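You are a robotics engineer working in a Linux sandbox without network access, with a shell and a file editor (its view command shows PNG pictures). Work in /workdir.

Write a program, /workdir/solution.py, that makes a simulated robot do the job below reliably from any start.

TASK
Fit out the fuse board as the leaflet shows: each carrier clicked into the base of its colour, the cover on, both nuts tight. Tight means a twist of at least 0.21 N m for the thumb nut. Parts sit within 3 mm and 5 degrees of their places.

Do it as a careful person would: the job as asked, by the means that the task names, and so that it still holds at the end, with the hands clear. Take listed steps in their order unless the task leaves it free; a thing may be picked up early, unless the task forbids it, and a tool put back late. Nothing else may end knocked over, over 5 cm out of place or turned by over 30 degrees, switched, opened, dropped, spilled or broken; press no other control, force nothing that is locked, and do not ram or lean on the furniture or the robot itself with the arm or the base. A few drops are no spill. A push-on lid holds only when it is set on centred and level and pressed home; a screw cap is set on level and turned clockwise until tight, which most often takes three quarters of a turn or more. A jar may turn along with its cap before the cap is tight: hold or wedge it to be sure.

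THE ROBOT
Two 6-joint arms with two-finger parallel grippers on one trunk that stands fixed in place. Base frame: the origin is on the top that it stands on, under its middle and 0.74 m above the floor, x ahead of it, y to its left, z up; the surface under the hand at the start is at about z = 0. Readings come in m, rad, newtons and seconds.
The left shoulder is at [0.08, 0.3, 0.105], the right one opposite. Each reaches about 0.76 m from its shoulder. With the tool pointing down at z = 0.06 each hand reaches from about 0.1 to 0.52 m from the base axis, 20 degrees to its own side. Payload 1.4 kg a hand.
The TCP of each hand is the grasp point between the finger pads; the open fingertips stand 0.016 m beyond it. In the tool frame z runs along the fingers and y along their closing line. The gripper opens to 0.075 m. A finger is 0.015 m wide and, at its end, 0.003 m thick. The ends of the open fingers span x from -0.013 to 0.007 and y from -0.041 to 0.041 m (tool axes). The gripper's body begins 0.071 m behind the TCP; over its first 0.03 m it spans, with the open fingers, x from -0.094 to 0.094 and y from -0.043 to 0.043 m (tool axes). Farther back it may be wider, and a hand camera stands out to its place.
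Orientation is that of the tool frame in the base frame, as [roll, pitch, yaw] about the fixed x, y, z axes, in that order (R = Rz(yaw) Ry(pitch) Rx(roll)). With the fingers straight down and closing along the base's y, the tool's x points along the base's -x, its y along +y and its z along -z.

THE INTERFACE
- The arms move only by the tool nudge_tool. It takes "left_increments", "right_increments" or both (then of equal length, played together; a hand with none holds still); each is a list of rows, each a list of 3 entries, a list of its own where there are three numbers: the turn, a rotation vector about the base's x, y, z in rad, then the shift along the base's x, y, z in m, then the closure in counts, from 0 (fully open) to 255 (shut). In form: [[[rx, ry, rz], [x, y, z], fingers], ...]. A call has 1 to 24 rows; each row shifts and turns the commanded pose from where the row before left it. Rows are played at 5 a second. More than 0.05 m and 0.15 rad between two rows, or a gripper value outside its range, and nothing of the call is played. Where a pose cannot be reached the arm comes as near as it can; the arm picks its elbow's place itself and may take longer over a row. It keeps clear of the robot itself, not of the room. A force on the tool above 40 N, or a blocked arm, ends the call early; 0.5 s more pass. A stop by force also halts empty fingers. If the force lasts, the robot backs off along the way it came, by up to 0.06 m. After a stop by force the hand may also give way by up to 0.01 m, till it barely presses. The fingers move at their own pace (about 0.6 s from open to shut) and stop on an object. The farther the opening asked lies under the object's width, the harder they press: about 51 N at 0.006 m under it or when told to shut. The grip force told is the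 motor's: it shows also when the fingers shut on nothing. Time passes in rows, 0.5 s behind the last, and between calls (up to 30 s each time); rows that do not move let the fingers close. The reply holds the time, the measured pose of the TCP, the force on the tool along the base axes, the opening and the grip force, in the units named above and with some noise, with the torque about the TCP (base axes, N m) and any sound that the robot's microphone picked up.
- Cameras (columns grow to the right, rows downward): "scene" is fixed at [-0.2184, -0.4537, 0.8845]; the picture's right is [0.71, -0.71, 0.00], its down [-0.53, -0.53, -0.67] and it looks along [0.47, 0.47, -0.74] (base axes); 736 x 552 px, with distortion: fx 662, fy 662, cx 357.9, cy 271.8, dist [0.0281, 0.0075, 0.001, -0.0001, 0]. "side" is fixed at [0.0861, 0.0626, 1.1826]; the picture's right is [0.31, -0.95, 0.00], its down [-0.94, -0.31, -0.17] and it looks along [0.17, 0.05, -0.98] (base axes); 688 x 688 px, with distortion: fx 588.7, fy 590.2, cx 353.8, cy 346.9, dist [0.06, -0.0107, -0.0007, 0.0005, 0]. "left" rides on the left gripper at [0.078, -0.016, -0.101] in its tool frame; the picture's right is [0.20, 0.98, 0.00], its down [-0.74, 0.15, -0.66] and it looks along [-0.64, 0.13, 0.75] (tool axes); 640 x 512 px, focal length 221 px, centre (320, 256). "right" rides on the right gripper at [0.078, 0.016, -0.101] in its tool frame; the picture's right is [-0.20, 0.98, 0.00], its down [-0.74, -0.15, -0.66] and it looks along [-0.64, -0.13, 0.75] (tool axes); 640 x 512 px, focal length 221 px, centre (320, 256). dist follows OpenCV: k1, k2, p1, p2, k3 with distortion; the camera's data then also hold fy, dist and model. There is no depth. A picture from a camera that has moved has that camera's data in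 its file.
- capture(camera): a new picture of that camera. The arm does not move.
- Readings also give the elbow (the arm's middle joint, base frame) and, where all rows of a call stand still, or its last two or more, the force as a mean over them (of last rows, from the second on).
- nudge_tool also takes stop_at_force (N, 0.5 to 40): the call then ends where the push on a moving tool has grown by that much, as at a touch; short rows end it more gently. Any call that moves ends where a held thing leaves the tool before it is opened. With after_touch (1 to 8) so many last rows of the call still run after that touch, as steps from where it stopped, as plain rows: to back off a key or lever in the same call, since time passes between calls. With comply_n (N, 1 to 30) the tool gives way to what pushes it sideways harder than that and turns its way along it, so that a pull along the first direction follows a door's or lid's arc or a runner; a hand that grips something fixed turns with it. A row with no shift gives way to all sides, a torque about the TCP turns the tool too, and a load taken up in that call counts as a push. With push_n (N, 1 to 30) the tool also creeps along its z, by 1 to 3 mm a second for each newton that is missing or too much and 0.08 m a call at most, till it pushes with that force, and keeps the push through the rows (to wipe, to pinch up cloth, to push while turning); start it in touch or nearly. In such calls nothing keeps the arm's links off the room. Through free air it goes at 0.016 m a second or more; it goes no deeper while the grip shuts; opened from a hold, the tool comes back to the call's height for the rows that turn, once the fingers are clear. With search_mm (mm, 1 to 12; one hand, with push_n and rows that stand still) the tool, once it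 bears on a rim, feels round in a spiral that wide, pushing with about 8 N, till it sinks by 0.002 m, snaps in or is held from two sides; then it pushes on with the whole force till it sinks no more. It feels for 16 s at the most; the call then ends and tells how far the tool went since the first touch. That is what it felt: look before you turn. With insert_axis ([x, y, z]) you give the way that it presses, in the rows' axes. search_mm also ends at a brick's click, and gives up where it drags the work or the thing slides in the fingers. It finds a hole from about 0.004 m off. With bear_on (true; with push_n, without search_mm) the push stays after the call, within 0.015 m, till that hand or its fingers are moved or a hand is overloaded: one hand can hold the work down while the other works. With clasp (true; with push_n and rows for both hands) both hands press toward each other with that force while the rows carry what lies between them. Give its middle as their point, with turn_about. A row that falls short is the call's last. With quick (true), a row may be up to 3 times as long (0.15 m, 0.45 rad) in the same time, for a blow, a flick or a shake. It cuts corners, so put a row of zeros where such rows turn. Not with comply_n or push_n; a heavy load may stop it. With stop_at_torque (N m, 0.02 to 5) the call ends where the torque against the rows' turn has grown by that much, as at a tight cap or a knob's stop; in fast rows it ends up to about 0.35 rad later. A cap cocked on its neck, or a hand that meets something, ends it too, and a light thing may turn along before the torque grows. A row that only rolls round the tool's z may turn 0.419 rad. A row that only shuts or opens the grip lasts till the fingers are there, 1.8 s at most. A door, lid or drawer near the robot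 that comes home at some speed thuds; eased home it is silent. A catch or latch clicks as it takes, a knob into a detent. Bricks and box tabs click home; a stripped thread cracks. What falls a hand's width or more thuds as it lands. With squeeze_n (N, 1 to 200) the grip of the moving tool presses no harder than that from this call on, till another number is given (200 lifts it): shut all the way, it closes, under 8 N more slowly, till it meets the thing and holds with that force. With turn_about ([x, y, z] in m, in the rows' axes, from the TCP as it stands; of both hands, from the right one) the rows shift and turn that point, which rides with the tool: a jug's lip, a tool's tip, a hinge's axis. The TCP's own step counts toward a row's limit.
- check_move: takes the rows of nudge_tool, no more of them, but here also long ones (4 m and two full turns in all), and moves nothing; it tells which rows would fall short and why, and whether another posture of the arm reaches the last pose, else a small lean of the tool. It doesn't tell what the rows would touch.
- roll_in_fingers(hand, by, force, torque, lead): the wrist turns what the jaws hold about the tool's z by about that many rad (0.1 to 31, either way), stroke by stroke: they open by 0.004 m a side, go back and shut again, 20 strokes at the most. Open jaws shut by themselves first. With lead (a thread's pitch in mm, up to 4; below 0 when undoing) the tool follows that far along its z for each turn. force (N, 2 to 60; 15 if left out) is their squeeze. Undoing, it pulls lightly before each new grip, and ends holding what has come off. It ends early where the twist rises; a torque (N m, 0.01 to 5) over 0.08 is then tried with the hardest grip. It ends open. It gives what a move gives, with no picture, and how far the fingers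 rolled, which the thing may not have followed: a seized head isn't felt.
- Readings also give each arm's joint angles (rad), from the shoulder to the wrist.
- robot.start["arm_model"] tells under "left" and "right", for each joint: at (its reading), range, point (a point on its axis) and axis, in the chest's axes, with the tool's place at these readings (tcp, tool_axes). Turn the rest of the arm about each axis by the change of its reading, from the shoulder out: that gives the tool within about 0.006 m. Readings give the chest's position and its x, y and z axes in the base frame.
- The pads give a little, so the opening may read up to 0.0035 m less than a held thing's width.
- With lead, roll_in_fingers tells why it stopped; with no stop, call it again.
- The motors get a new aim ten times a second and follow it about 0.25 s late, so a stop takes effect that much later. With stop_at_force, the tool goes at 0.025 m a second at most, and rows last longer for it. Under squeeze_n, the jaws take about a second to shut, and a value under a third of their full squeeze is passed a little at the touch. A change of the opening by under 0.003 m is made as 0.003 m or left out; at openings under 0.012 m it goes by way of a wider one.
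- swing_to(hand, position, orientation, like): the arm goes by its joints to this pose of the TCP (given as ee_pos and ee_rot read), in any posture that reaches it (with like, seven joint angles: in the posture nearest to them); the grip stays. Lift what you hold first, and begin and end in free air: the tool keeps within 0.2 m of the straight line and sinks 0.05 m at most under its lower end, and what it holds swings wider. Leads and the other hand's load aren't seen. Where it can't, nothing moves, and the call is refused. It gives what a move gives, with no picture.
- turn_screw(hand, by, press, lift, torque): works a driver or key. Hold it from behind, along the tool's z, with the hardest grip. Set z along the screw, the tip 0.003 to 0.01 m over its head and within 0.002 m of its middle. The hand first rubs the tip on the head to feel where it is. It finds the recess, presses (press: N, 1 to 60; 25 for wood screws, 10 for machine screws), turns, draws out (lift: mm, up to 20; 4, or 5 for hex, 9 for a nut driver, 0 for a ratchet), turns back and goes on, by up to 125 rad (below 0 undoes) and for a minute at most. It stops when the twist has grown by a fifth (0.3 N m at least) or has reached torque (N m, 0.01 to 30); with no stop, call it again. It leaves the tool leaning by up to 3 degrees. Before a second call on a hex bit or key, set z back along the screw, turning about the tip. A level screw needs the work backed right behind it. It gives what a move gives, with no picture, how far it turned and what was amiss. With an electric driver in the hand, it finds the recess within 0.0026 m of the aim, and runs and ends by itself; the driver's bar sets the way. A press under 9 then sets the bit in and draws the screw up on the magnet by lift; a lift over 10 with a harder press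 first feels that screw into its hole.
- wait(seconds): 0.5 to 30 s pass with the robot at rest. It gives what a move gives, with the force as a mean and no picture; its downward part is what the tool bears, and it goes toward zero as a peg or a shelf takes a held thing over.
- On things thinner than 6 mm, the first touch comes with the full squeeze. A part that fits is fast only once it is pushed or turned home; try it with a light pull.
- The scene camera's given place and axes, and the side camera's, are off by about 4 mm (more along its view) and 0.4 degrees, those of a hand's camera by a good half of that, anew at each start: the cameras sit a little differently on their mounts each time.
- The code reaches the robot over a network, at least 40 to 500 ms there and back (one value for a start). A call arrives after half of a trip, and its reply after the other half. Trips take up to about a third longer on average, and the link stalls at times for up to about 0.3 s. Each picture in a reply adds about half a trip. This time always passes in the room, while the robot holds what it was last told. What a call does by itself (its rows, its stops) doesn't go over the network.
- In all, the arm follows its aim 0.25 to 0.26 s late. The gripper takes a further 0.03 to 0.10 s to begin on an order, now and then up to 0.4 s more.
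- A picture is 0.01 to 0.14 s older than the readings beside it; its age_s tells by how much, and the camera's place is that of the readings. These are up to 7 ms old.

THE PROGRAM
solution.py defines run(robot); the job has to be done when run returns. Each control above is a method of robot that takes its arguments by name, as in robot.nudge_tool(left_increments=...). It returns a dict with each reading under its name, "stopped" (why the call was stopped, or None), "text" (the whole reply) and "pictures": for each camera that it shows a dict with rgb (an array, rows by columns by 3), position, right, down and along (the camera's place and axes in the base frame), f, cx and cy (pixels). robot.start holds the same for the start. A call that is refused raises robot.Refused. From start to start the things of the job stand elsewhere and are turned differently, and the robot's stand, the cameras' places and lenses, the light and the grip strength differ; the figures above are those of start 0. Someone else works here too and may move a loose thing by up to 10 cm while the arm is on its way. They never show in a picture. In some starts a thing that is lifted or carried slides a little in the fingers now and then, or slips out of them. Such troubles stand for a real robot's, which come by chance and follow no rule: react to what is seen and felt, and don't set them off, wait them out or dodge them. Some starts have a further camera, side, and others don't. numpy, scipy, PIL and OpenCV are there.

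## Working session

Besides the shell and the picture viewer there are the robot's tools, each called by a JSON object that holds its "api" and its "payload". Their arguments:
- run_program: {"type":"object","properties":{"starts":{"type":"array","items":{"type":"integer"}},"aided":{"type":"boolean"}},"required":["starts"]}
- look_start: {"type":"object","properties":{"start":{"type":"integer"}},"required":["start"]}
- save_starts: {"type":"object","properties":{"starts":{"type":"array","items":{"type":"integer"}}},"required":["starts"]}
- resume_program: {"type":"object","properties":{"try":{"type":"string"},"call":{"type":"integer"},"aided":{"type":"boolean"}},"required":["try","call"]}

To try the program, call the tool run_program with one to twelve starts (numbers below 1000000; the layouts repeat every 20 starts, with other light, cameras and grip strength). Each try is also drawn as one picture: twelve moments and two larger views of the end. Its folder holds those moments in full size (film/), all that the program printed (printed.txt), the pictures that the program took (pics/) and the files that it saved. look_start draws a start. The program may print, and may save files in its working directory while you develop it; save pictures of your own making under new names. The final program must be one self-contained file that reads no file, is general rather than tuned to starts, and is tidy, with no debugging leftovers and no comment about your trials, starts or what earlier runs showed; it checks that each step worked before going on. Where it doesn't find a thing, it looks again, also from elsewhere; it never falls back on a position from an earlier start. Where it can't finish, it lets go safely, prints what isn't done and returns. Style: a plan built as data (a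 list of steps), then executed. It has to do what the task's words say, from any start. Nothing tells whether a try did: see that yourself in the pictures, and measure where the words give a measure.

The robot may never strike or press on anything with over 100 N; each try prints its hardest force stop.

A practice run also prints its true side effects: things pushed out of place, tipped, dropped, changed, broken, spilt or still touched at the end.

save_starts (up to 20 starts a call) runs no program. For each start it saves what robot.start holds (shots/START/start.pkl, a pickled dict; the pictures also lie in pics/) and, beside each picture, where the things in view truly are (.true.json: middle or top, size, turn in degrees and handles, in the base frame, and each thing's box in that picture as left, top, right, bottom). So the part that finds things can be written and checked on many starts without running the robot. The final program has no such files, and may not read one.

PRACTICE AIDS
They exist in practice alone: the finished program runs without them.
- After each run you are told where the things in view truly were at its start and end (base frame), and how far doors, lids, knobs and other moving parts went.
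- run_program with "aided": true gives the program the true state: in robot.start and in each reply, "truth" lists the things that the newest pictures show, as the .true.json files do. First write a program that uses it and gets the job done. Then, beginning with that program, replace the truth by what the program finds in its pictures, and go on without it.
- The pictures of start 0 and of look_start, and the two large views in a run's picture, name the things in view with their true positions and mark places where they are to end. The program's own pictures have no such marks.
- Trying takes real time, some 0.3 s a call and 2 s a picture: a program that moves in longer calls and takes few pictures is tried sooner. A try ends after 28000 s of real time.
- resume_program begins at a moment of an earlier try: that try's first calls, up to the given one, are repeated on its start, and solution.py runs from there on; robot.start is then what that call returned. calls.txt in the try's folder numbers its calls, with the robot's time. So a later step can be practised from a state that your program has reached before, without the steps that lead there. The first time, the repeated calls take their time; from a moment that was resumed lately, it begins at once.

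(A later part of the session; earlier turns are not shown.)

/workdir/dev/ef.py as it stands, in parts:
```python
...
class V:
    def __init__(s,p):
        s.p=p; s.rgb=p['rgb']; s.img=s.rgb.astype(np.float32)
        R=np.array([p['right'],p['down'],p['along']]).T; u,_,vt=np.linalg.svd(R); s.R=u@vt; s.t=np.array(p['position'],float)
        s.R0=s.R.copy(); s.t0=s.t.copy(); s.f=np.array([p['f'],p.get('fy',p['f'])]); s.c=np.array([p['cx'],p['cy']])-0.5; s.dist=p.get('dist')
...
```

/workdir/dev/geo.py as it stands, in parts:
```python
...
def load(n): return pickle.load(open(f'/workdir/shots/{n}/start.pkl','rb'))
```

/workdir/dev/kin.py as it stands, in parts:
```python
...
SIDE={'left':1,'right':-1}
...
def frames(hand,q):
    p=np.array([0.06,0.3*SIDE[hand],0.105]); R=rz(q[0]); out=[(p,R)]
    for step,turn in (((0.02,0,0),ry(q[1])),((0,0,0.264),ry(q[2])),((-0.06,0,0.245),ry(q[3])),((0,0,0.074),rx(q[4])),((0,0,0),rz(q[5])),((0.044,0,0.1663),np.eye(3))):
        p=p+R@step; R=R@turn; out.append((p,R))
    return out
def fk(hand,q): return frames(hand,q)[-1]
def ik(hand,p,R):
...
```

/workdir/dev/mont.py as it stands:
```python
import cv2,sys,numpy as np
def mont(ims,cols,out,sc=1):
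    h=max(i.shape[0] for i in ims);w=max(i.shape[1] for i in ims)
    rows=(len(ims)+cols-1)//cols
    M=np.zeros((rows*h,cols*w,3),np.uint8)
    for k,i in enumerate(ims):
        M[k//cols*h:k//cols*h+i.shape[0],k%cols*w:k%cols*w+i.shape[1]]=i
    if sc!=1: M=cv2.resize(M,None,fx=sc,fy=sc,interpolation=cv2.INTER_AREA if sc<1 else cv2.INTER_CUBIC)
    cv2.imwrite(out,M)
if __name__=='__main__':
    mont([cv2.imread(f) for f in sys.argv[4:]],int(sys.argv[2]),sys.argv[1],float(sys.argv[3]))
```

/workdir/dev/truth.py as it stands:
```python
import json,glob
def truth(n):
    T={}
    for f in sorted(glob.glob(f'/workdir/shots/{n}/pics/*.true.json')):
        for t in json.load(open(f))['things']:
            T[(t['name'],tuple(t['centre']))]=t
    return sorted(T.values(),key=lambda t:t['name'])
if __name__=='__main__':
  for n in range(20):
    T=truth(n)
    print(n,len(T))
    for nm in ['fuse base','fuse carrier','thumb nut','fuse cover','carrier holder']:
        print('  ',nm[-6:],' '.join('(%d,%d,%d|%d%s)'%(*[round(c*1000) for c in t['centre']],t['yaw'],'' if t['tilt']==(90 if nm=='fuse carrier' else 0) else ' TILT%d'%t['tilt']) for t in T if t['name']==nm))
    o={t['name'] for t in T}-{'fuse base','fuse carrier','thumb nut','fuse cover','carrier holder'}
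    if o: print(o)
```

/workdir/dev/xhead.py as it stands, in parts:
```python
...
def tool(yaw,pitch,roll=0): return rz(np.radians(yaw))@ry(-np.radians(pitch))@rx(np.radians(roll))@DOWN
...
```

View /workdir/dev/c.png

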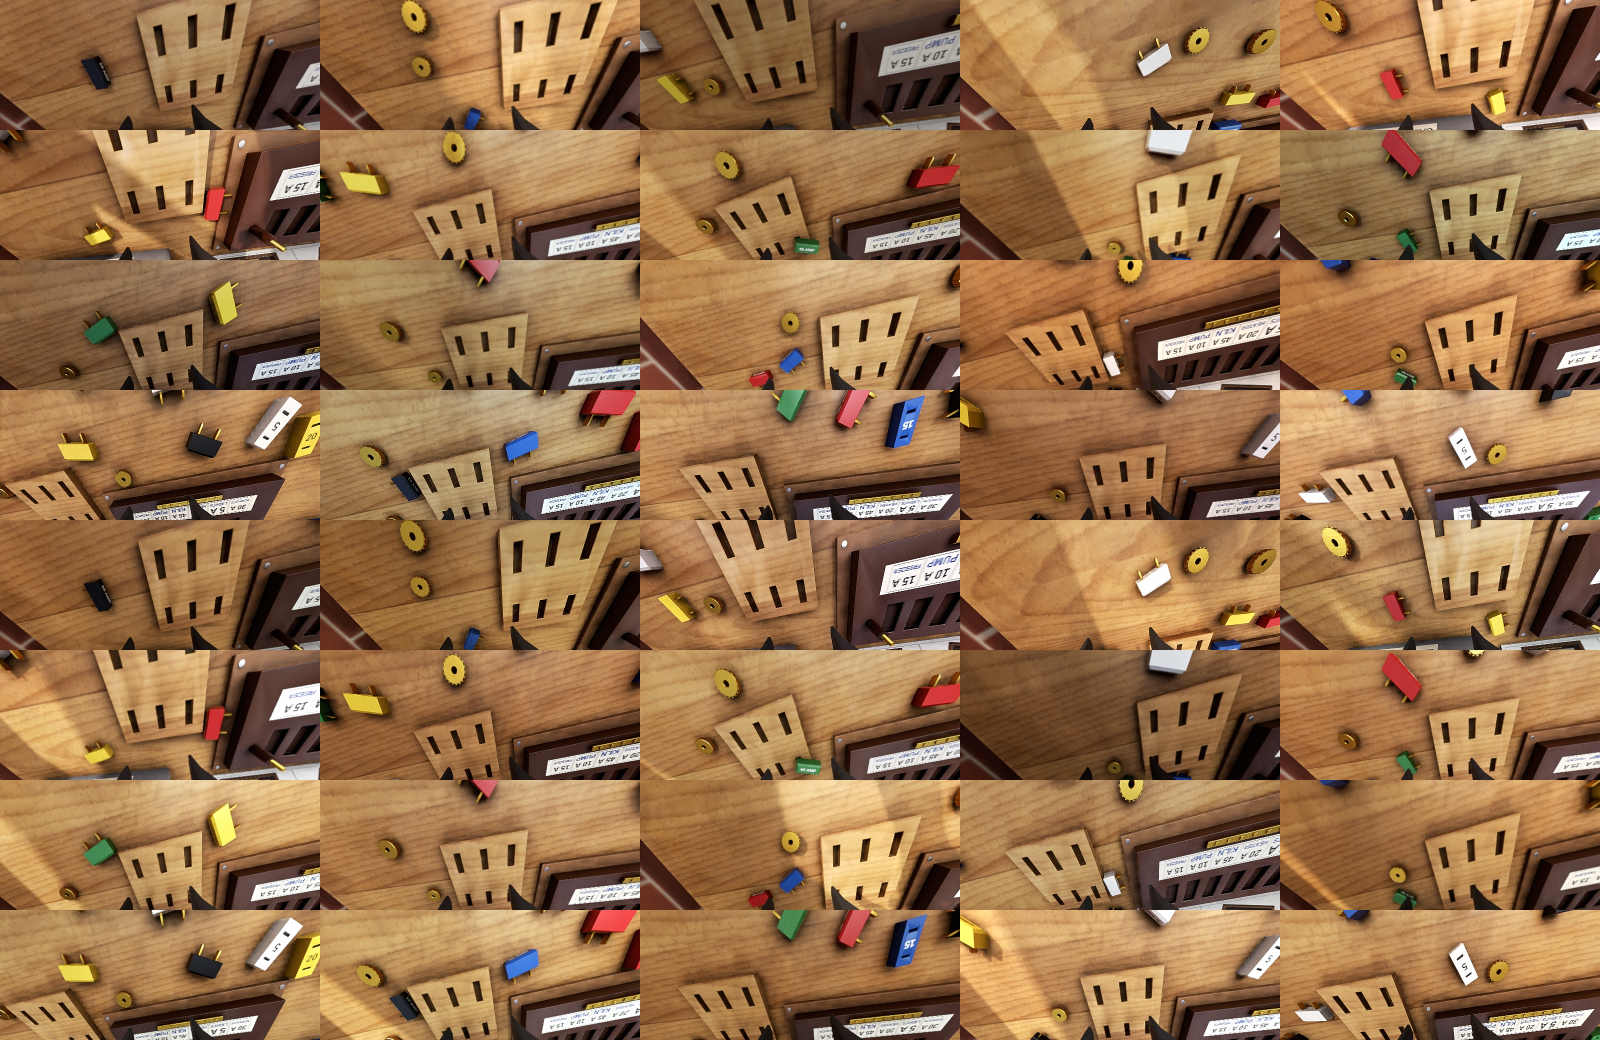

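```bash
cd /workdir/dev; cat cal3.py | head -40; cat > fr.py <<'EOF'
from ef import *
def grav(h,q):
    F=frames(h,q); ax=[F[0][1][:,2],F[1][1][:,1],F[2][1][:,1],F[3][1][:,1],F[4][1][:,0],F[5][1][:,2]]
    ms=[(1,(F[1][0]+F[2][0])/2,1.2),(2,(F[2][0]+F[3][0])/2,1.0),(3,F[4][0],0.5),(5,F[5][0]+F[5][1]@(0.04,0,0.06),0.9)]
    return np.array([sum(ax[j]@np.cross(p-F[j][0],(0,0,-9.81*m)) for k,p,m in ms if k>=j) for j in range(6)])
for n in (0,4,16):
    L=pickle.load(open(f'/workdir/runs/003_start{n}/log.pkl','rb'))
    for h in SIDE:
        rows=[];prev=None
        for nm,k,r,c in L:
            if nm!='nudge_tool' or h+'_increments' not in k: continue
            if 'out of reach' in r['text']: prev=None; continue
            q=ik(h,np.array(r[h+'_ee_pos']),Rot.from_euler('xyz',r[h+'_ee_rot']).as_matrix()); qc=ik(h,*c[h])
            if q is None or qc is None: prev=None; continue
            if prev is not None: rows.append(np.r_[np.degrees(qc-q),np.degrees(q-prev),grav(h,q),len(k[h+'_increments'])])
            prev=q
        A=np.array(rows); print(n,h,len(A))
        for j in range(6):
            m=(np.abs(A[:,6+j])>2)&(np.abs(A[:,j])<3); s=np.sign(A[m,6+j]); t=A[m,12+j]
            X=np.c_[s,t,s*np.abs(t),np.ones(m.sum())]; x=np.linalg.lstsq(X,A[m,j],rcond=1e-6)[0]
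            print('  j',j,m.sum(),x.round(2),'res',np.std(A[m,j]-X@x).round(2),'tau',t.min().round(1),t.max().round(1), 'abs',np.abs(A[m,j]).mean().round(2))
EOF
python fr.py
```

```text
from ef import *
ALL,G=pickle.load(open('cal2.pkl','rb'))
def grav(h,q):
    F=frames(h,q); ax=[F[0][1][:,2],F[1][1][:,1],F[2][1][:,1],F[3][1][:,1],F[4][1][:,0],F[5][1][:,2]]
    ms=[(1,1.4,(0,0,0.132)),(2,0.95,(-0.055,0,0.12)),(3,0.45,(-0.03,0,0.055)),(4,0.35,(0,0,0.0)),(5,0.8,(0.005,0,0.075))]
    tau=np.zeros(6)
    for l,m,c in ms:
        p=F[l][0]+F[l][1]@c
        for j in range(l+1): tau[j]+=ax[j]@np.cross(p-F[j][0],(0,0,-9.81*m))
    return tau
D={}
for n,(vs,masks) in ALL.items():
  for h in SIDE:
    rows=[]; prev=None
    for v in [v for v in vs if v.cam==h]:
        p=np.array(v.rd[h+'_ee_pos']); R=Rot.from_euler('xyz',v.rd[h+'_ee_rot']).as_matrix(); q=to_q(h,v.rd[h+'_joint angles'])
        qc=ik(h,*v.cmd[h]); d=np.zeros(6) if prev is None else q-prev; prev=q
        if v.q[0]<150 or v.q[2]<0.7: continue
        Rm=R.T@v.R0; tm=R.T@(v.t0-p)
        rows.append((v,q,qc,d,Rm,tm))
    Rm=Rot.from_matrix([r[4] for r in rows]).mean().as_matrix(); tm=np.mean([r[5] for r in rows],0)
    out=[]
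    for v,q,qc,d,_,_ in rows:
        Rt=v.R@Rm.T; pt=v.t-Rt@tm; qt=ik(h,pt,Rt)
        if qt is None: continue
        p,R=fk(h,q); out.append(np.r_[q,qt-q,grav(h,q),d,q-qc,pt-p,rotvec(Rt@R.T)])
    o=np.array(out); D[n,h]=(o,rows,Rm,tm)
    print(n,h,len(o),'mount',tm,'\n  dq med',np.degrees(np.median(o[:,6:12],0)).round(2),'sd',np.degrees(o[:,6:12].std(0)).round(2),'\n  dp',(o[:,30:33].mean(0)*1e3).round(1),(o[:,30:33].std(0)*1e3).round(1),'track sd',np.degrees(o[:,24:30].std(0)).round(2),np.degrees(o[:,24:30].mean(0)).round(2))
pickle.dump(D,open('cal3.pkl','wb'))
def plot(xs,ys,title,W=300,H=220,yr=None):
    im=np.full((H,W,3),255,np.uint8); cols=[(255,0,0),(0,150,0),(0,0,255),(200,0,200),(0,160,200),(0,0,0)]
    X=np.concatenate(xs); x0,x1=X.min()-1e-6,X.max()+1e-6
    for k in np.arange(-yr,yr+.1,1): cv2.line(im,(0,int(H/2-k/yr*H/2)),(W,int(H/2-k/yr*H/2)),(220,220,220))
    cv2.line(im,(int(-x0/(x1-x0)*W),0),(int(-x0/(x1-x0)*W),H),(180,180,180))
    for x,y,c in zip(xs,ys,cols):
        for a,b in zip(x,y): cv2.circle(im,(int((a-x0)/(x1-x0)*W),int(H/2-b/yr*H/2)),2,c,-1)
    cv2.putText(im,'%s [%.1f,%.1f]'%(title,x0,x1),(3,12),0,.4,(0,0,0)); cv2.rectangle(im,(0,0),(W-1,H-1),(0,0,0)); return im
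from mont import mont
O=[d[0] for d in D.values()]; ims=[]
for a,nm in((12,'tau'),(18,'move'),(0,'q')):
0 left 45
  j 0 43 [ 0.18  0.    0.   -0.05] res 0.27 tau 0.0 0.0 abs 0.26
  j 1 39 [ 0.17  0.04  0.07 -0.19] res 0.26 tau 0.3 9.6 abs 0.59
  j 2 41 [-0.16  0.05  0.15 -0.51] res 0.4 tau 4.4 5.5 abs 0.59
  j 3 36 [0.62 0.02 0.04 0.11] res 0.31 tau -0.3 0.8 abs 0.67
  j 4 41 [ 0.64  0.04 -0.07  0.01] res 0.18 tau -0.4 0.4 abs 0.63
  j 5 43 [ 0.22  0.13  1.62 -0.06] res 0.24 tau -0.2 0.2 abs 0.38
0 right 45
  j 0 41 [ 0.24  0.    0.   -0.02] res 0.19 tau 0.0 0.0 abs 0.26
  j 1 40 [ 0.46 -0.03  0.04  0.12] res 0.27 tau 1.4 9.7 abs 0.66
  j 2 44 [ 0.33 -0.31  0.05  1.42] res 0.46 tau 4.3 5.5 abs 0.59
  j 3 37 [0.51 0.22 0.26 0.04] res 0.36 tau -0.4 0.8 abs 0.6
  j 4 42 [ 0.49 -0.   -0.08 -0.02] res 0.2 tau -0.4 0.5 abs 0.48
  j 5 43 [ 0.39 -0.15  0.66  0.04] res 0.16 tau -0.2 0.2 abs 0.44
4 left 45
  j 0 43 [0.27 0.   0.   0.02] res 0.13 tau 0.0 0.0 abs 0.27
  j 1 42 [ 0.27 -0.03  0.06  0.1 ] res 0.17 tau 1.0 8.6 abs 0.55
  j 2 42 [ 0.29 -0.08  0.05  0.31] res 0.24 tau 4.2 5.5 abs 0.55
  j 3 40 [ 0.62  0.03 -0.01  0.06] res 0.26 tau -0.5 0.8 abs 0.61
  j 4 42 [ 0.52 -0.18 -0.46  0.01] res 0.16 tau -0.4 0.5 abs 0.44
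  j 5 44 [ 0.48  0.43 -0.88 -0.11] res 0.18 tau -0.2 0.2 abs 0.39
4 right 45
  j 0 43 [ 0.26  0.    0.   -0.05] res 0.15 tau 0.0 0.0 abs 0.26
  j 1 39 [ 0.26  0.01  0.07 -0.08] res 0.19 tau 1.4 9.6 abs 0.68
  j 2 44 [ 0.03 -0.24  0.12  1.  ] res 0.34 tau 4.3 5.4 abs 0.63
  j 3 40 [ 0.4  -0.09  0.19  0.12] res 0.25 tau -0.3 0.7 abs 0.48
  j 4 39 [ 0.5  -0.07  0.04 -0.02] res 0.14 tau -0.3 0.5 abs 0.52
  j 5 43 [ 0.37 -0.12  0.07 -0.02] res 0.17 tau -0.2 0.2 abs 0.38
16 left 45
  j 0 44 [0.26 0.   0.   0.11] res 0.26 tau 0.0 0.0 abs 0.31
  j 1 43 [ 0.22  0.01  0.08 -0.18] res 0.36 tau 0.8 10.4 abs 0.72
  j 2 41 [-1.3  -0.22  0.37  0.93] res 0.64 tau 4.3 5.5 abs 0.67
  j 3 38 [0.56 0.24 0.29 0.01] res 0.45 tau -0.4 0.8 abs 0.69
  j 4 41 [0.53 0.05 0.17 0.07] res 0.15 tau -0.3 0.5 abs 0.55
  j 5 44 [ 0.36 -0.16  0.74  0.15] res 0.26 tau -0.2 0.2 abs 0.46
16 right 45
  j 0 42 [ 0.11  0.    0.   -0.04] res 0.35 tau 0.0 0.0 abs 0.3
  j 1 40 [ 0.49 -0.07  0.06  0.22] res 0.26 tau 0.7 9.7 abs 0.7
  j 2 44 [ 0.86  0.33 -0.06 -1.74] res 0.5 tau 4.4 5.4 abs 0.66
  j 3 37 [ 0.67 -0.39 -0.37  0.04] res 0.34 tau -0.2 0.8 abs 0.61
  j 4 41 [ 0.59  0.52  0.21 -0.09] res 0.2 tau -0.5 0.5 abs 0.6
  j 5 44 [ 0.4  -1.14 -0.52 -0.1 ] res 0.29 tau -0.2 0.2 abs 0.42
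```

```bash
mkdir -p /workdir/dev/src; cd /workdir/dev/src; cat > a_geometry.py <<'EOF'
"""Fit out the fuse board: six bases, six carriers, the cover and two thumb nuts.

Poses are 4 x 4 matrices in the robot's base frame, in metres and radians.
"""
import functools
import itertools
from dataclasses import dataclass, field

import cv2
import numpy as np
from scipy.spatial.transform import Rotation

MM = 1e-3
DEG = np.pi / 180
norm = np.linalg.norm


# ---------------------------------------------------------------------------- poses

def shift(x=0.0, y=0.0, z=0.0):
    pose = np.eye(4)
    pose[:3, 3] = x, y, z
    return pose


def turn(axis, angle):
    i, j = {'x': (1, 2), 'y': (2, 0), 'z': (0, 1)}[axis]
    pose = np.eye(4)
    pose[i, i] = pose[j, j] = np.cos(angle)
    pose[j, i], pose[i, j] = np.sin(angle), -np.sin(angle)
    return pose


def twist(v):
    """The pose (or poses) for a shift v[:3] and a rotation vector v[3:]."""
    v = np.asarray(v, float)
    pose = np.zeros(v.shape[:-1] + (4, 4))
    pose[..., :3, :3] = Rotation.from_rotvec(v[..., 3:]).as_matrix()
    pose[..., :3, 3] = v[..., :3]
    pose[..., 3, 3] = 1
    return pose


def untwist(pose):
    return np.r_[pose[:3, 3], Rotation.from_matrix(pose[:3, :3]).as_rotvec()]


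def inv(pose):
    return np.linalg.inv(pose)


def put(pose, points):
    """Points of a thing's own frame, in the frame that its pose (or poses) is given in."""
    points = np.asarray(points, float)
    moved = points @ np.swapaxes(pose[..., :3, :3], -1, -2)
    return moved + (pose[..., None, :3, 3] if points.ndim > 1 else pose[..., :3, 3])


def between(a, b, share):
    """The pose that share of the way from a to b, on a straight line."""
    return a @ twist(share * untwist(inv(a) @ b))


def gap(a, b):
    """How far two poses lie apart: the distance and the angle."""
    v = untwist(inv(a) @ b)
    return norm(v[:3]), norm(v[3:])


def heading(pose):
    return np.arctan2(pose[1, 0], pose[0, 0])


def spread(xyz_mm, turns_deg):
    """How unsure a pose is along and about its own axes, as columns of one standard deviation."""
    sd = np.r_[np.broadcast_to(xyz_mm, 3) * MM, np.broadcast_to(turns_deg, 3) * DEG]
    return np.diag(sd)


def respread(columns, pose):
    """The same doubt, told for a frame that stands at this pose in the first one."""
    turns = columns[3:].T
    shifts = columns[:3].T + np.cross(turns, pose[:3, 3])
    return np.vstack([(shifts @ pose[:3, :3]).T, (turns @ pose[:3, :3]).T])


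DOWN = turn('y', np.pi)


def tool_down(yaw=0.0, pitch=0.0):
    """Fingers down; with a pitch above zero they point outward and the camera sinks."""
    return turn('z', yaw) @ turn('y', -pitch) @ DOWN


# ---------------------------------------------------------------------------- solids
# A solid is six planes (outward normal, offset); a set of solids is an array of them.

NO_SOLIDS = np.zeros((0, 6, 4))


def box(xs, ys, zs):
    planes = np.zeros((1, 6, 4))
    for axis, (low, high) in enumerate((xs, ys, zs)):
        planes[0, 2 * axis, [axis, 3]] = -1, low
        planes[0, 2 * axis + 1, [axis, 3]] = 1, -high
    return planes


def centred(*sizes):
    return [(-size / 2, size / 2) for size in sizes]


def join(*solids):
    return np.concatenate([NO_SOLIDS, *solids])


def moved(pose, solids):
    return solids @ inv(pose)


def grown(solids, by):
    return solids - np.array([0, 0, 0, by])


def distances(points, solids):
    """The distance of each point from the nearest solid, a little short near corners."""
    if not len(solids):
        return np.full(points.shape[:-1], np.inf)
    planes = np.swapaxes(solids, 0, 1).reshape(-1, 4)
    beyond = points @ planes[:, :3].T + planes[:, 3]
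    return beyond.reshape(points.shape[:-1] + (6, -1)).max(-2).min(-1)


def hidden(eye, points, solids):
    """Which of the points a solid hides from the eye."""
    outside = solids[..., :3] @ eye + solids[..., 3]
    rate = np.einsum('spk,nk->nsp', solids[..., :3], points - eye) + 1e-12
    crossing = -outside / rate
    enters = np.where(rate < 0, crossing, 0).max(2, initial=0)
    leaves = np.where(rate > 0, crossing, 1).min(2, initial=1)
    return (enters < leaves).any(1)


def skin(xs, ys, zs, step):
    """Points on the faces of a box, at most a step apart."""
    ticks = [np.linspace(low, high, int(np.ceil((high - low) / step)) + 1) for low, high in (xs, ys, zs)]
    grid = np.stack(np.meshgrid(*ticks, indexing='ij'), -1)
    outer = np.ones(grid.shape[:3], bool)
    outer[1:-1, 1:-1, 1:-1] = False
    return grid[outer]

EOF
cat > b_robot.py <<'EOF'

# ---------------------------------------------------------------------------- the robot's build

SIDES = {'left': 1, 'right': -1}
SHOULDER = np.array([0.06, 0.3, 0.105])
LINKS = [((0, 0, 0), 'z'), ((0.02, 0, 0), 'y'), ((0, 0, 0.264), 'y'), ((-0.06, 0, 0.245), 'y'),
         ((0, 0, 0.074), 'x'), ((0, 0, 0), 'z')]
WRIST_TO_TCP = np.array([0.044, 0, 0.1663])
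LOWEST = np.array([-2.58, -1.535, 0.30, -1.535, -1.535, -2.059])
HIGHEST = np.array([2.58, 2.059, 3.054, 1.535, 1.535, 2.059])
MASSES = [(1, 1.4, (0, 0, 0.132)), (2, 0.95, (-0.055, 0, 0.12)), (3, 0.45, (-0.03, 0, 0.055)),
          (4, 0.35, (0, 0, 0)), (5, 0.8, (0.005, 0, 0.075))]
FULL_OPENING = 0.0752

# Cuts through a finger, from its tip back: z, the x of its back edge, its thickness.
FINGER_CUTS = [(0.016, -0.007, 0.003), (0.0, -0.016, 0.005), (-0.025, -0.040, 0.014),
               (-0.050, -0.075, 0.024), (-0.071, -0.094, 0.026)]
FINGER_FRONT = 0.007
PALM = (-0.094, 0.012), (-0.043, 0.043), (-0.10, -0.071)


def link_poses(side, q):
    """The six links and, last, the tool."""
    pose, poses = shift(*SHOULDER * (1, side, 1)), []
    for (step, axis), angle in zip(LINKS, q):
        pose = pose @ shift(*step) @ turn(axis, angle)
        poses.append(pose)
    return poses + [pose @ shift(*WRIST_TO_TCP)]


def tool_pose(side, q):
    return link_poses(side, q)[-1]


def joints_for(side, pose):
    """The joint angles for a tool pose (or poses); NaN where it is too far."""
    wrist = pose[..., :3, 3] - pose[..., :3, :3] @ WRIST_TO_TCP - SHOULDER * (1, side, 1)
    swing = np.arctan2(wrist[..., 1], wrist[..., 0])
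    cos, sin = np.cos(swing)[..., None], np.sin(swing)[..., None]
    out = cos * pose[..., 0, :3] + sin * pose[..., 1, :3]
    across = cos * pose[..., 1, :3] - sin * pose[..., 0, :3]
    dip = np.arctan2(out[..., 2], pose[..., 2, 2]) % (2 * np.pi)
    hub = LINKS[4][0][2]
    ahead = np.hypot(wrist[..., 0], wrist[..., 1]) - LINKS[1][0][0] - hub * np.sin(dip)
    up = wrist[..., 2] - hub * np.cos(dip)
    upper, fore = norm(LINKS[2][0]), norm(LINKS[3][0])
    with np.errstate(invalid='ignore'):
        bend = np.arccos((ahead ** 2 + up ** 2 - upper ** 2 - fore ** 2) / (2 * upper * fore))
    lift = np.arctan2(ahead, up) - np.arctan2(fore * np.sin(bend), upper + fore * np.cos(bend))
    elbow = bend + np.arctan2(-LINKS[3][0][0], LINKS[3][0][2])
    return np.stack([swing, lift, elbow, dip - lift - elbow, np.arcsin(np.clip(-across[..., 2], -1, 1)),
                     np.arctan2(across[..., 0], across[..., 1])], -1)


def slack(q):
    """How far the joints are from their nearest limit; below zero for a pose out of reach."""
    return np.nan_to_num(np.minimum(q - LOWEST, HIGHEST - q).min(-1), nan=-9)


def weight_torques(side, q):
    links, torques = link_poses(side, q), np.zeros(6)
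    for link, mass, centre in MASSES:
        centre = put(links[link], centre)
        for joint in range(link + 1):
            axis = links[joint][:3, 'xyz'.index(LINKS[joint][1])]
            x, y, _ = centre - links[joint][:3, 3]
            torques[joint] += 9.81 * mass * (axis[1] * x - axis[0] * y)
    return torques


def hand_solids(opening):
    """The fingers and the palm, in the tool frame."""
    solids = [box(*PALM)]
    for (z0, back0, thick0), (z1, back1, thick1) in zip(FINGER_CUTS, FINGER_CUTS[1:]):
        planes = box((0, FINGER_FRONT), (opening / 2, 0), (z1, z0))
        back, outer = (back1 - back0) / (z1 - z0), (thick1 - thick0) / (z1 - z0)
        planes[0, 0] = -1, 0, back, back0 - back * z0
        planes[0, 3] = 0, 1, -outer, outer * z0 - thick0 - opening / 2
        planes /= norm(planes[..., :3], axis=-1, keepdims=True)
        solids += [planes, planes * (1, -1, 1, 1)]
    return join(*solids)


@functools.cache
def hand_balls(side, opening_mm):
    """The hand as balls (x, y, z, radius) in the tool frame: fingers, palm, camera and wrist."""
    cuts, points = np.array(FINGER_CUTS)[::-1], []
    for z in (0.016, 0.011, 0.005, -0.002, -0.01, -0.02, -0.03, -0.042, -0.055, -0.07):
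        back, thick = (np.interp(z, cuts[:, 0], cuts[:, k]) for k in (1, 2))
        for x in np.linspace(back, FINGER_FRONT, 2 + int((FINGER_FRONT - back) / 0.012)):
            points += [(x, sign * (opening_mm * MM / 2 + y), z, 0) for sign in (-1, 1) for y in (0, thick)]
    points += [(*point, 0) for point in skin(*PALM, 0.03)]
    points += [(x, -0.016 * side, -0.128 + 0.2 * x, 0.011) for x in (0.0, 0.02, 0.04, 0.06)]
    points += [(0.081, -0.016 * side, -0.106, 0.021)]
    points += [(-WRIST_TO_TCP[0], 0, z, 0.04) for z in (-0.115, -0.145, -0.175)]
    return np.array(points)


def arm_balls(side, q):
    """The arm from the shoulder to the wrist as balls in the base frame."""
    links = link_poses(side, q)
    balls = [(*put(links[1], (0, 0, z)), 0.045) for z in np.linspace(0, 0.264, 6)]
    balls += [(*put(links[2], (-0.06, 0, z)), 0.042) for z in np.linspace(0, 0.245, 6)]
    return np.array(balls + [(*put(links[3], (-0.03, 0, 0.06)), 0.055)])


def put_balls(pose, balls):
    return np.c_[put(pose, balls[:, :3]), balls[:, 3]]

EOF
cd ..; cat > t_kin.py <<'EOF'
exec(open('src/a_geometry.py').read()+open('src/b_robot.py').read())
import kin,time
rng=np.random.default_rng(0)
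for h,s in SIDES.items():
    for i in range(200):
        q=rng.uniform([-1,0,.5,-1,-1,-2],[1,1,2,1,1,2]); T=tool_pose(s,q); p,R=kin.fk(h,q)
        assert np.allclose(T[:3,3],p) and np.allclose(T[:3,:3],R)
        q2=joints_for(s,T)
        if not np.allclose(q,q2,atol=1e-6): print(q.round(2),q2.round(2))
print(weight_torques(1,np.array([0,.44,1.3,1.4,0,0])), len(hand_balls(1,40)))
t=time.time()
for i in range(1000): tool_pose(1,q)
print(time.time()-t)
print(distances(hand_balls(1,40)[:,:3],hand_solids(0.04)).round(4)[:60])
EOF
python t_kin.py; python -c "
from ef import *
ALL,G=pickle.load(open('cal2.pkl','rb')); print({k:round(v,4) for k,v in G.items() if '_' not in k})"
```

```text
[ 0.27  0.27  0.56 -0.97  0.63  1.65] [0.27 0.27 0.56 5.32 0.63 1.65]
[ 0.9   0.03  0.6  -0.94  0.33 -1.12] [ 0.9   0.03  0.6   5.34  0.33 -1.12]
[-0.9   0.27  0.6  -0.92  0.11 -1.26] [-0.9   0.27  0.6   5.37  0.11 -1.26]
[0.         8.81885045 5.23372649 0.09584861 0.         0.        ] 264
0.04426407814025879
[ 0.  0.  0.  0.  0.  0.  0.  0.  0.  0.  0.  0.  0.  0.  0.  0.  0. -0.
  0. -0.  0.  0.  0.  0.  0.  0.  0.  0.  0. -0.  0. -0.  0.  0.  0.  0.
  0.  0.  0.  0.  0.  0.  0.  0.  0.  0.  0.  0.  0.  0.  0.  0.  0.  0.
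  0.  0.  0.  0.  0.  0.]
{'top': np.float64(0.0416), 'lx': np.float64(-0.0612), 'lw': np.float64(0.0371), 'll': np.float64(0.2505), 'pitch': np.float64(0.039), 'pw': np.float64(0.0226), 'pl': np.float64(0.0522), 'px0': np.float64(-0.1026), 'px1': np.float64(0.0479), 'py': np.float64(0.1597), 'plz': 0.008, 'qx0': -0.122, 'qx1': 0.06, 'qy': 0.176, 'bl': np.float64(0.0516), 'bw': np.float64(0.0219), 'bh': np.float64(0.0243), 'cl': np.float64(0.0481), 'cw': np.float64(0.0222), 'c0': np.float64(-0.005), 'c1': np.float64(0.0182), 'f': np.float64(220.9615), 'cx': np.float64(319.4684), 'cy': np.float64(255.5419), 'sx': np.float64(0.0411), 'sy': np.float64(0.046), 'sl': np.float64(0.035), 'sw': np.float64(0.0115), 'ly': 0, 'dpy': 0, 'Bx0': np.float64(-0.002), 'By0': np.float64(-0.0001), 'Bx4': np.float64(-0.0023), 'By4': np.float64(0.0), 'Bx16': np.float64(-0.0024), 'By16': np.float64(0.0001)}
```

```bash
cd /workdir/dev/src; cat > c_shapes.py <<'EOF'

# ---------------------------------------------------------------------------- shapes of the things

@dataclass
class Shape:
    """Edges (two ends, then the normals of the two faces that meet there) and the solids behind them."""
    edges: np.ndarray
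    solids: np.ndarray = field(default_factory=lambda: NO_SOLIDS)

    def __add__(self, other):
        return Shape(np.concatenate([self.edges, other.edges]), join(self.solids, other.solids))

    def at(self, pose):
        edges = self.edges @ pose[:3, :3].T
        edges[:, :2] += pose[:3, 3]
        return Shape(edges, moved(pose, self.solids))


def corners(xs, ys):
    return np.array([(xs[1], ys[0]), (xs[1], ys[1]), (xs[0], ys[1]), (xs[0], ys[0])])


def circle(radius, sides=16):
    angles = np.arange(sides) * 2 * np.pi / sides
    return radius * np.c_[np.cos(angles), np.sin(angles)]


def marking(outline, z):
    """An outline drawn on a face that looks up."""
    up = (0, 0, 1)
    return Shape(np.array([((*a, z), (*b, z), up, up) for a, b in zip(outline, np.roll(outline, -1, 0))]))


def prism(outline, zs):
    """An upright prism over an anticlockwise outline."""
    ends = np.roll(outline, -1, 0)
    walls = [np.array([b[1] - a[1], a[0] - b[0], 0]) / norm(b - a) for a, b in zip(outline, ends)]
    edges = []
    for k, (a, b) in enumerate(zip(outline, ends)):
        edges += [((*a, zs[0]), (*b, zs[0]), walls[k], (0, 0, -1)),
                  ((*a, zs[1]), (*b, zs[1]), walls[k], (0, 0, 1)),
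                  ((*a, zs[0]), (*a, zs[1]), walls[k], walls[k - 1])]
    bounds = np.array([outline.min(0), outline.max(0)]).T * (0.75 if len(outline) > 8 else 1)
    return Shape(np.array(edges), box(*bounds, zs))


def block(xs, ys, zs):
    return prism(corners(xs, ys), zs)


# Bases and carriers: x runs along them, z points up once they are fitted, the origin is in the body's middle.
BASE_SIZE = np.array([0.052, 0.022, 0.024])
CARRIER_SIZE = np.array([0.048, 0.022, 0.0235])
BLADE_SIZE = np.array([0.003, 0.009, 0.014])
BLADE_XS = (-0.014, 0.014)


def base_shape():
    shape = block(*centred(*BASE_SIZE))
    for x in BLADE_XS:
        shape += marking(corners(*centred(0.003, 0.010)) + (x, 0), BASE_SIZE[2] / 2)
    return shape


def carrier_shape():
    (length, y, z), bevel = CARRIER_SIZE / 2, 0.003
    profile = np.array([(y, -z), (y, z - bevel), (y - bevel, z), (bevel - y, z), (-y, z - bevel), (-y, -z)])
    shape = prism(profile, (-length, length)).at(turn('z', 90 * DEG) @ turn('x', 90 * DEG))
    shape.solids = box(*centred(*CARRIER_SIZE - (0, 0.002, 0.002)))
    for x in BLADE_XS:
        shape += block(*centred(*BLADE_SIZE[:2]), (-z - 0.8 * BLADE_SIZE[2], -z)).at(shift(x))
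    return shape


# The board: its origin is on the table, under the middle of the row of pockets.
COLOURS = ('red', 'white', 'yellow', 'green', 'black', 'blue')
POCKET_PITCH = 0.039
POCKET_SIZE = (0.0526, 0.0226)
POCKET_DEPTH = 0.010
PANEL_TOP = 0.0416
PANEL = (-0.1026, 0.0479), (-0.16, 0.16), (0, PANEL_TOP)
PLATE = (-0.122, 0.062), (-0.179, 0.179), (0, 0.012)
LEGEND = (-0.0797, -0.0427), (-0.125, 0.125)
BAR = (-0.095, -0.083), (-0.062, 0.062), (PANEL_TOP, 0.051)
STUD_YS = (0.132, -0.132)
POST_TOP = 0.0865
STUD_TOP = 0.107


def pocket_y(colour):
    return (2.5 - COLOURS.index(colour)) * POCKET_PITCH


def board_shape():
    shape = marking(corners(*LEGEND), PANEL_TOP + 0.0005) + marking(corners(*PANEL[:2]), PANEL_TOP)
    for colour in COLOURS:
        shape += marking(corners(*centred(*POCKET_SIZE)) + (0, pocket_y(colour)), PANEL_TOP)
    shape.solids = join(box(*PANEL), box(*PLATE), box(*BAR))
    return shape


def stud_solids(y):
    return moved(shift(0, y), join(box(*centred(0.014, 0.014), (0, POST_TOP)),
                                   box(*centred(0.006, 0.006), (0, STUD_TOP))))

EOF
cat > d_vision.py <<'EOF'

# ---------------------------------------------------------------------------- pictures

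def camera_pose(picture):
    pose = shift(*picture['position'])
    u, _, vt = np.linalg.svd(np.array([picture['right'], picture['down'], picture['along']]).T)
    pose[:3, :3] = u @ vt
    return pose


def sample(image, pixels):
    """The image's values at these pixels (an array of any shape), zero outside it."""
    flat = pixels.reshape(-1, 2).astype(np.float32)
    padded = np.resize(flat, (len(flat) // 1024 + 1, 1024, 2))
    values = cv2.remap(image, padded, None, cv2.INTER_LINEAR)
    return values.reshape((-1,) + image.shape[2:])[:len(flat)].reshape(pixels.shape[:-1] + image.shape[2:])


class View:
    """A picture, the pose of its camera, and what stands in the camera's way (in the camera's frame)."""

    def __init__(self, picture, pose, own_solids=NO_SOLIDS):
        self.pose, self.own_solids = pose, own_solids
        self.focal = np.array([picture['f'], picture.get('fy', picture['f'])], float)
        self.centre = np.array([picture['cx'], picture['cy']]) - 0.5
        self.rgb = np.asarray(picture['rgb'], np.float32)
        if picture.get('dist') is not None:
            matrix = np.diag([*self.focal, 1.0])
            matrix[:2, 2] = self.centre
            self.rgb = cv2.undistort(self.rgb, matrix, np.array(picture['dist'], float))

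    def project(self, points):
        """Pixels for points of the camera's frame."""
        return points[..., :2] / np.maximum(points[..., 2:], 1e-4) * self.focal + self.centre

    def pixels(self, points):
        return self.project(put(inv(self.pose), points))

    def rays(self, pixels):
        plane = (pixels - self.centre) / self.focal
        return np.concatenate([plane, np.ones_like(plane[..., :1])], -1) @ self.pose[:3, :3].T

    def on_level(self, pixels, z):
        rays, eye = self.rays(pixels), self.pose[:3, 3]
        return eye + rays * (z - eye[2]) / np.minimum(rays[..., 2:], -1e-6)

    def shows(self, points, solids=NO_SOLIDS):
        """Which of these points lie in the picture with nothing in front of them."""
        local = put(inv(self.pose), points)
        pixels = self.project(local)
        shown = (local[:, 2] > 0.02) & (pixels > 4).all(1) & (pixels < np.array(self.rgb.shape[1::-1]) - 5).all(1)
        shown[shown] = ~hidden(np.zeros(3), local[shown], join(self.own_solids, moved(inv(self.pose), solids)))
        return shown

    @functools.cached_property
    def edge_map(self):
        """How clearly an edge runs through each pixel, and which way: gx gx, gx gy, gy gy."""
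        smooth = cv2.GaussianBlur(np.log(self.rgb + 25), (0, 0), 1.2)
        gx, gy = cv2.Sobel(smooth, -1, 1, 0) / 8, cv2.Sobel(smooth, -1, 0, 1) / 8
        tensor = np.stack([(gx * gx).sum(2), (gx * gy).sum(2), (gy * gy).sum(2)], -1)
        return tensor / (tensor[..., :1] + tensor[..., 2:] + 0.003)

    def nearest_edges(self, pixels, normals, reach):
        """For each pixel, how far along its normal the best edge lies, and how strong that is."""
        steps = np.arange(-reach - 1.5, reach + 1.6, 0.5)
        line = pixels[:, None] + normals[:, None] * steps[:, None]
        sideways = (normals[:, ::-1] * (1, -1))[:, None]
        profile = sum(sample(self.rgb, line + k * sideways) for k in (-1, 0, 1)) / 3
        strength = norm(profile[:, 4:] - profile[:, :-4], axis=2) + norm(profile[:, 3:-1] - profile[:, 1:-3], axis=2)
        strength /= profile.mean((1, 2))[:, None] + 50
        steps = steps[3:-3]
        before, middle, after = strength[:, :-2], strength[:, 1:-1], strength[:, 2:]
        peaks = middle * (middle >= np.maximum(before, after))
        best = ((np.minimum(peaks, 1) + 0.05 * peaks) * np.exp(-0.8 * (steps / reach) ** 2)).argmax(1)
        at = np.arange(len(best)), best
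        curve = np.minimum(before[at] - 2 * middle[at] + after[at], -1e-6)
        return steps[best] + np.clip(0.25 * (before[at] - after[at]) / curve, -0.5, 0.5), peaks[at]


@dataclass
class Trace:
    """Points along the edges of a shape that a view shows."""
    points: np.ndarray
    pixels: np.ndarray
    normals: np.ndarray
    edge: np.ndarray
    slopes: np.ndarray


def trace(view, shape, pose, solids, step=3.0):
    """Slopes tell how many pixels each point moves across its edge for a twist of the shape."""
    local = inv(view.pose) @ pose
    start, end, face, other = np.swapaxes(shape.edges, 0, 1)
    toward = inv(local)[:3, 3] - (start + end) / 2
    distance = norm(toward, axis=1)
    facing, facing_too = ((toward * normal).sum(1) > 0.03 * distance for normal in (face, other))
    bend = (face * other).sum(1)
    visible = np.where((bend > 0.8) & (bend < 0.999), facing != facing_too, facing | facing_too)
    length = norm(np.cross(end - start, toward), axis=1) / distance ** 2 * view.focal[0]
    counts = np.where(visible, np.clip(length / step, length > 1.5, 100), 0).astype(int)
    edge = np.repeat(np.arange(len(counts)), counts)
    share = (np.arange(len(edge)) - np.repeat(counts.cumsum() - counts, counts) + 1) / (counts[edge] + 1)
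    points = start[edge] + (end - start)[edge] * share[:, None]
    shown = view.shows(put(pose, points), join(solids, moved(pose, grown(shape.solids, -0.7 * MM))))
    points, edge = points[shown], edge[shown]
    seen = put(local, points)
    pixels = view.project(seen)
    along = view.project(put(local, points + (end - start)[edge] * 1e-3)) - pixels
    normals = along[:, ::-1] * (-1, 1) / (norm(along, axis=1, keepdims=True) + 1e-12)
    across = normals * view.focal / seen[:, 2:]
    push = np.c_[across, -(across * seen[:, :2]).sum(1) / seen[:, 2]] @ local[:3, :3]
    return Trace(points, pixels, normals, edge, np.c_[push, np.cross(points, push)])


@dataclass
class Fit:
    """A pose found in a picture; weight and pull are the normal equations of its edges, for a twist of it."""
    pose: np.ndarray
    support: float = 0.0
    count: int = 0
    weight: np.ndarray = None
    pull: np.ndarray = None


def best_of(score, size, rounds, count):
    """A random search that narrows round by round; score(tries, round) rates rows of standard deviations."""
    random, best = np.random.default_rng(0), np.zeros(size)
    for k in range(rounds):
        tries = best + random.normal(size=(count, size)) * 1.2 * 0.55 ** k
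        tries[0] = best
        best = tries[score(tries, k).argmax()]
    return best


def rough_fit(view, shape, pose, doubt, solids):
    """The twist, in standard deviations, that lays the shape's edges best on the picture's."""
    edges = trace(view, shape, pose, solids, step=5.0)
    if len(edges.points) < 8:
        return np.zeros(doubt.shape[1])
    unsure = np.median(norm(edges.slopes @ doubt, axis=1))
    nx, ny = edges.normals.T
    match = np.c_[nx * nx - 0.35, 2 * nx * ny, ny * ny - 0.35]

    def score(tries, k):
        blurred = cv2.GaussianBlur(view.edge_map, (0, 0), min(0.6 * unsure * 0.55 ** k, 6))
        pixels = view.project(put(inv(view.pose) @ pose @ twist(tries @ doubt.T), edges.points))
        agreement = np.einsum('tpk,pk->t', sample(blurred, pixels), match)
        return agreement - 0.004 * agreement.max() * (tries ** 2).sum(1)

    rounds = int(np.clip(1 + np.log(unsure / 1.2 + 1e-6) / -np.log(0.55), 0, 6))
    return best_of(score, doubt.shape[1], rounds, int(np.clip(200 * unsure, 300, 2000)))


def fit(view, shape, pose, doubt, solids=NO_SOLIDS, search=True):
    """Lay a shape's edges on those of a picture, starting from a pose that is only this unsure."""
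    amount = rough_fit(view, shape, pose, doubt, solids) if search else np.zeros(doubt.shape[1])
    for reach in (3.5, 2.5, 2.0, 1.5):
        found = pose @ twist(doubt @ amount)
        edges = trace(view, shape, found, solids)
        if len(edges.points) < 8:
            return Fit(pose)
        offsets, strength = view.nearest_edges(edges.pixels, edges.normals, reach)
        trust = np.clip(strength / 0.3, 0, 1) ** 2 / 0.3 ** 2 / np.maximum(1, np.bincount(edges.edge)[edges.edge] / 5)
        slopes, step = edges.slopes @ doubt, np.zeros(len(amount))
        for _ in range(4):
            weights = trust / (1 + ((offsets - slopes @ step) / (0.35 * reach)) ** 2) ** 1.5
            step = np.linalg.solve((slopes.T * weights) @ slopes + np.eye(len(step)),
                                   (slopes.T * weights) @ offsets - amount)
        amount = amount + step
    left = offsets - slopes @ step
    support = np.mean(np.clip(strength / 0.25, 0, 1) * np.exp(-(left / 1.0) ** 2))
    weighted = edges.slopes.T * weights
    return Fit(pose @ twist(doubt @ amount), support, len(left), weighted @ edges.slopes, weighted @ left)

EOF
cat > e_calibration.py <<'EOF'

# ---------------------------------------------------------------------------- where the hands truly are

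class Calibration:
    """A Kalman filter on the board's place and on how far each hand lies from its readings.

    The board is the landmark. An arm has lasting errors (joint zeros, sag under its weight, the tool's
    seat) and passing ones (joints, tool) that fade as it moves on.
    """
    ARM = np.r_[[1.4 * DEG] * 6, [0.15 * DEG] * 4, [2.5 * MM] * 3, [0.5 * DEG] * 3,
                [0.2 * DEG] * 6, [0.6 * MM] * 3, [0.1 * DEG] * 3]
    PASSING = np.arange(len(ARM)) >= 16
    FADING_TRAVEL = 0.8

    def __init__(self):
        self.board_guess = None
        self.prior = np.r_[12 * MM, 12 * MM, 2 * DEG, self.ARM, self.ARM]
        self.state = np.zeros(len(self.prior))
        self.covariance = np.diag(self.prior ** 2)
        self.rows = {side: 3 + k * len(self.ARM) + np.arange(len(self.ARM)) for k, side in enumerate((1, -1))}
        self.posture = {1: np.zeros(6), -1: np.zeros(6)}

    def board(self, state=None):
        x, y, yaw = (self.state if state is None else state)[:3]
        return self.board_guess @ shift(x, y) @ turn('z', yaw)

    def fading(self, side, q):
        return np.where(self.PASSING, np.exp(-norm(q - self.posture[side]) / self.FADING_TRAVEL), 1)

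    def hand(self, side, q, state=None):
        """The true pose of the tool at these joint readings."""
        errors = (self.state if state is None else state)[self.rows[side]] * self.fading(side, q)
        zeros, sag, seat, joints, tool = np.split(errors, (6, 10, 16, 22))
        bent = np.r_[0, sag + 0.12 * DEG, 0] * (weight_torques(side, q) - (0, 6, 5, 0, 0, 0))
        return tool_pose(side, q + zeros + bent + joints) @ twist(seat + tool)

    def readings_for(self, side, goal):
        """The joint readings at which the tool truly has this pose; NaN where there are none."""
        q = joints_for(side, goal)
        for _ in range(3):
            if np.isfinite(q).all():
                q = joints_for(side, goal @ inv(self.hand(side, q)) @ tool_pose(side, q))
        return q

    def arrive(self, side, q):
        kept = np.ones(len(self.state))
        kept[self.rows[side]] = self.fading(side, q)
        self.state = self.state * kept
        self.covariance = self.covariance * np.outer(kept, kept) + np.diag(self.prior ** 2 * (1 - kept ** 2))
        self.posture[side] = q

    def learn(self, side, q, view, shape, solids):
        """Find the board in a hand's picture and correct the filter; tells whether it was found."""
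        self.arrive(side, q)
        board, hand = self.board(), self.hand(side, q)
        mount = inv(hand) @ view.pose
        slopes = np.zeros((6, len(self.state)))
        for row in (0, 1, 2, *self.rows[side]):
            state = self.state + 1e-6 * (np.arange(len(self.state)) == row)
            slopes[:, row] = untwist(inv(board) @ hand @ inv(self.hand(side, q, state)) @ self.board(state)) / 1e-6
        expected = slopes @ self.covariance @ slopes.T
        found = fit(view, shape, board, 1.5 * np.linalg.cholesky(expected), solids)
        if found.count < 60 or found.support < 0.45:
            return False
        gain = self.covariance @ slopes.T @ inv(np.eye(6) + found.weight @ expected)
        self.state = self.state + gain @ (found.weight @ untwist(inv(board) @ found.pose) + found.pull)
        self.covariance = self.covariance - gain @ found.weight @ slopes @ self.covariance
        self.covariance = (self.covariance + self.covariance.T) / 2
        view.pose = self.hand(side, q) @ mount
        return True

EOF
cd ..; cat > lib.py <<'EOF'
import glob,pickle,time,sys,os
for _f in sorted(glob.glob('/workdir/dev/src/*.py')): exec(compile(open(_f).read(),_f,'exec'))
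from mont import mont
import truth as TR
np.set_printoptions(precision=4,suppress=True,linewidth=170)
def read_pose(r,h):
    T=shift(*r[h+'_ee_pos']); T[:3,:3]=Rotation.from_euler('xyz',r[h+'_ee_rot']).as_matrix(); return T
def tw(v): return np.r_[v[:3]*1e3,np.degrees(v[3:])].round(2)
def overlay(view,items,sc=2,crop=None,gamma=1,solids=None):
    im=cv2.resize((255*(np.clip(view.rgb[...,::-1],0,255)/255)**gamma).astype(np.uint8),None,fx=sc,fy=sc,interpolation=cv2.INTER_CUBIC)
    for shape,pose,col in items:
        t=trace(view,shape,pose,NO_SOLIDS if solids is None else solids,step=3/sc*1.5)
        for p in t.pixels: cv2.circle(im,tuple(np.round(((p+.5)*sc-.5)*16).astype(int)),10,col,-1,cv2.LINE_AA,4)
    if crop is not None:
        c,r=crop; c=np.clip(np.round(np.array(c)*sc).astype(int),0,None); r=(np.broadcast_to(r,2)*sc).astype(int); im=np.pad(im,((r[1],r[1]),(r[0],r[0]),(0,0)))[c[1]:c[1]+2*r[1],c[0]:c[0]+2*r[0]]
    return im
EOF
cat > t_cal.py <<'EOF'
exec(open('lib.py').read())
from ef import V
ALL,G=pickle.load(open('cal2.pkl','rb'))
for n,(vs,masks) in ALL.items():
    H=[t for t in TR.truth(n) if t['name']=='carrier holder'][0]['centre']
    cal=Calibration(); cal.board_guess=shift(H[0]+.1078+.008,H[1]+.285-.006); B=shift(H[0]+.1078,H[1]+.285); out=[]; t0=time.time()
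    for v in vs:
        side=SIDES[v.cam]; T=read_pose(v.rd,v.cam); q=joints_for(side,T); mount=inv(T)@camera_pose(v.p)
        view=View(v.p,cal.hand(side,q)@mount,moved(inv(mount),grown(hand_solids(v.rd[v.cam+'_width']),.003)))
        true=shift(*v.t); true[:3,:3]=v.R
        e0=untwist(inv(inv(B)@true@inv(mount))@inv(cal.board())@view.pose@inv(mount))
        ok=cal.learn(side,q,view,board_shape(),NO_SOLIDS)
        e1=untwist(inv(inv(B)@true@inv(mount))@inv(cal.board())@view.pose@inv(mount))
        if v.q[0]>150 and v.q[2]>.7: out.append(np.r_[ok,tw(e0),tw(e1)])
    o=np.array(out); print(n,len(o),o[:,0].sum(),'board',tw(untwist(inv(B)@cal.board())),(time.time()-t0)/90)
    print(' pred',np.median(np.abs(o[10:,1:7]),0),np.percentile(np.abs(o[10:,1:7]),95,0))
    k=o[:,0]>0; print(' post',np.median(np.abs(o[k,7:]),0),np.percentile(np.abs(o[k,7:]),95,0),np.abs(o[k,7:]).max(0))
    print(o[:4])
EOF
python t_cal.py
```

```text
0 84 46.0 board [-11.27 -26.77   0.     0.     0.     4.85] 0.05854671266343858
 pred [16.29  14.415  7.825  3.165  2.765  1.515] [44.613  43.664  30.221   7.516   7.3115  2.976 ]
 post [11.75  11.92   9.71   2.76   2.38   1.075] [40.06   47.4925 34.385   8.1925  6.95    3.0725] [60.04 61.42 43.6  10.78  9.58  3.97]
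[[  1.    13.98  -2.84  -2.08   1.42   2.19  -0.78  60.04  -5.94 -16.82   5.11   3.69  -0.24]
 [  1.    13.56  42.1   -8.92  -0.29   6.03  -0.81  10.31   7.85  11.9   -3.02   9.58   1.77]
 [  1.    11.72   8.42  20.42 -10.18   5.6    0.82  33.77 -12.66   1.24  -4.23   1.99   1.32]
 [  0.   -28.44  29.78   3.1   -6.66  -2.58   1.5  -28.44  29.78   3.1   -6.66  -2.58   1.5 ]]
4 84 66.0 board [17.01 -7.35  0.    0.    0.    0.94] 0.055794469515482586
 pred [7.77  6.975 3.02  1.515 0.81  0.565] [48.1215 20.428  11.5305  4.6165  2.9195  1.6515]
 post [2.265 2.75  2.1   1.055 0.47  0.3  ] [32.9225 19.66   11.1675  3.1375  2.335   1.6525] [69.23 32.82 29.12  7.65  4.26  2.72]
[[  1.    11.56   1.6   -2.82   0.16   1.85   1.64  69.23 -17.8  -29.12   7.65   2.66   2.72]
 [  0.    20.69  48.13 -17.72   2.53   7.11   1.8   20.69  48.13 -17.72   2.53   7.11   1.8 ]
 [  0.    33.51  49.66 -17.9    2.18   6.99   2.97  33.51  49.66 -17.9    2.18   6.99   2.97]
 [  0.    70.06  57.25 -20.15  -1.11   5.7    4.42  70.06  57.25 -20.15  -1.11   5.7    4.42]]
16 85 80.0 board [ 4.08 -1.7   0.    0.    0.   -0.33] 0.04891724586486816
 pred [1.13 1.2  1.14 0.3  0.25 0.16] [3.433 3.515 3.715 0.781 0.888 0.52 ]
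 post [0.645 0.755 0.63  0.335 0.2   0.09 ] [1.7705 1.6615 1.711  0.6425 0.6005 0.281 ] [2.58 3.15 4.02 0.88 0.72 0.38]
[[  1.   -13.19   7.47  -2.06   1.42   0.22   0.42  -1.36  -0.21   4.02   0.86   0.46  -0.04]
 [  1.    -4.87  -1.85   8.94   0.68  -0.78   0.44   0.83   0.48   1.71   0.21  -0.43  -0.12]
 [  1.     3.4   -1.27   3.37   0.92  -0.16  -0.37   2.33   0.78  -0.01   0.25  -0.66   0.07]
 [  1.     3.1    3.08   3.31   0.72   0.09  -0.52   1.63   1.49   1.03   0.61  -0.16  -0.3 ]]
```

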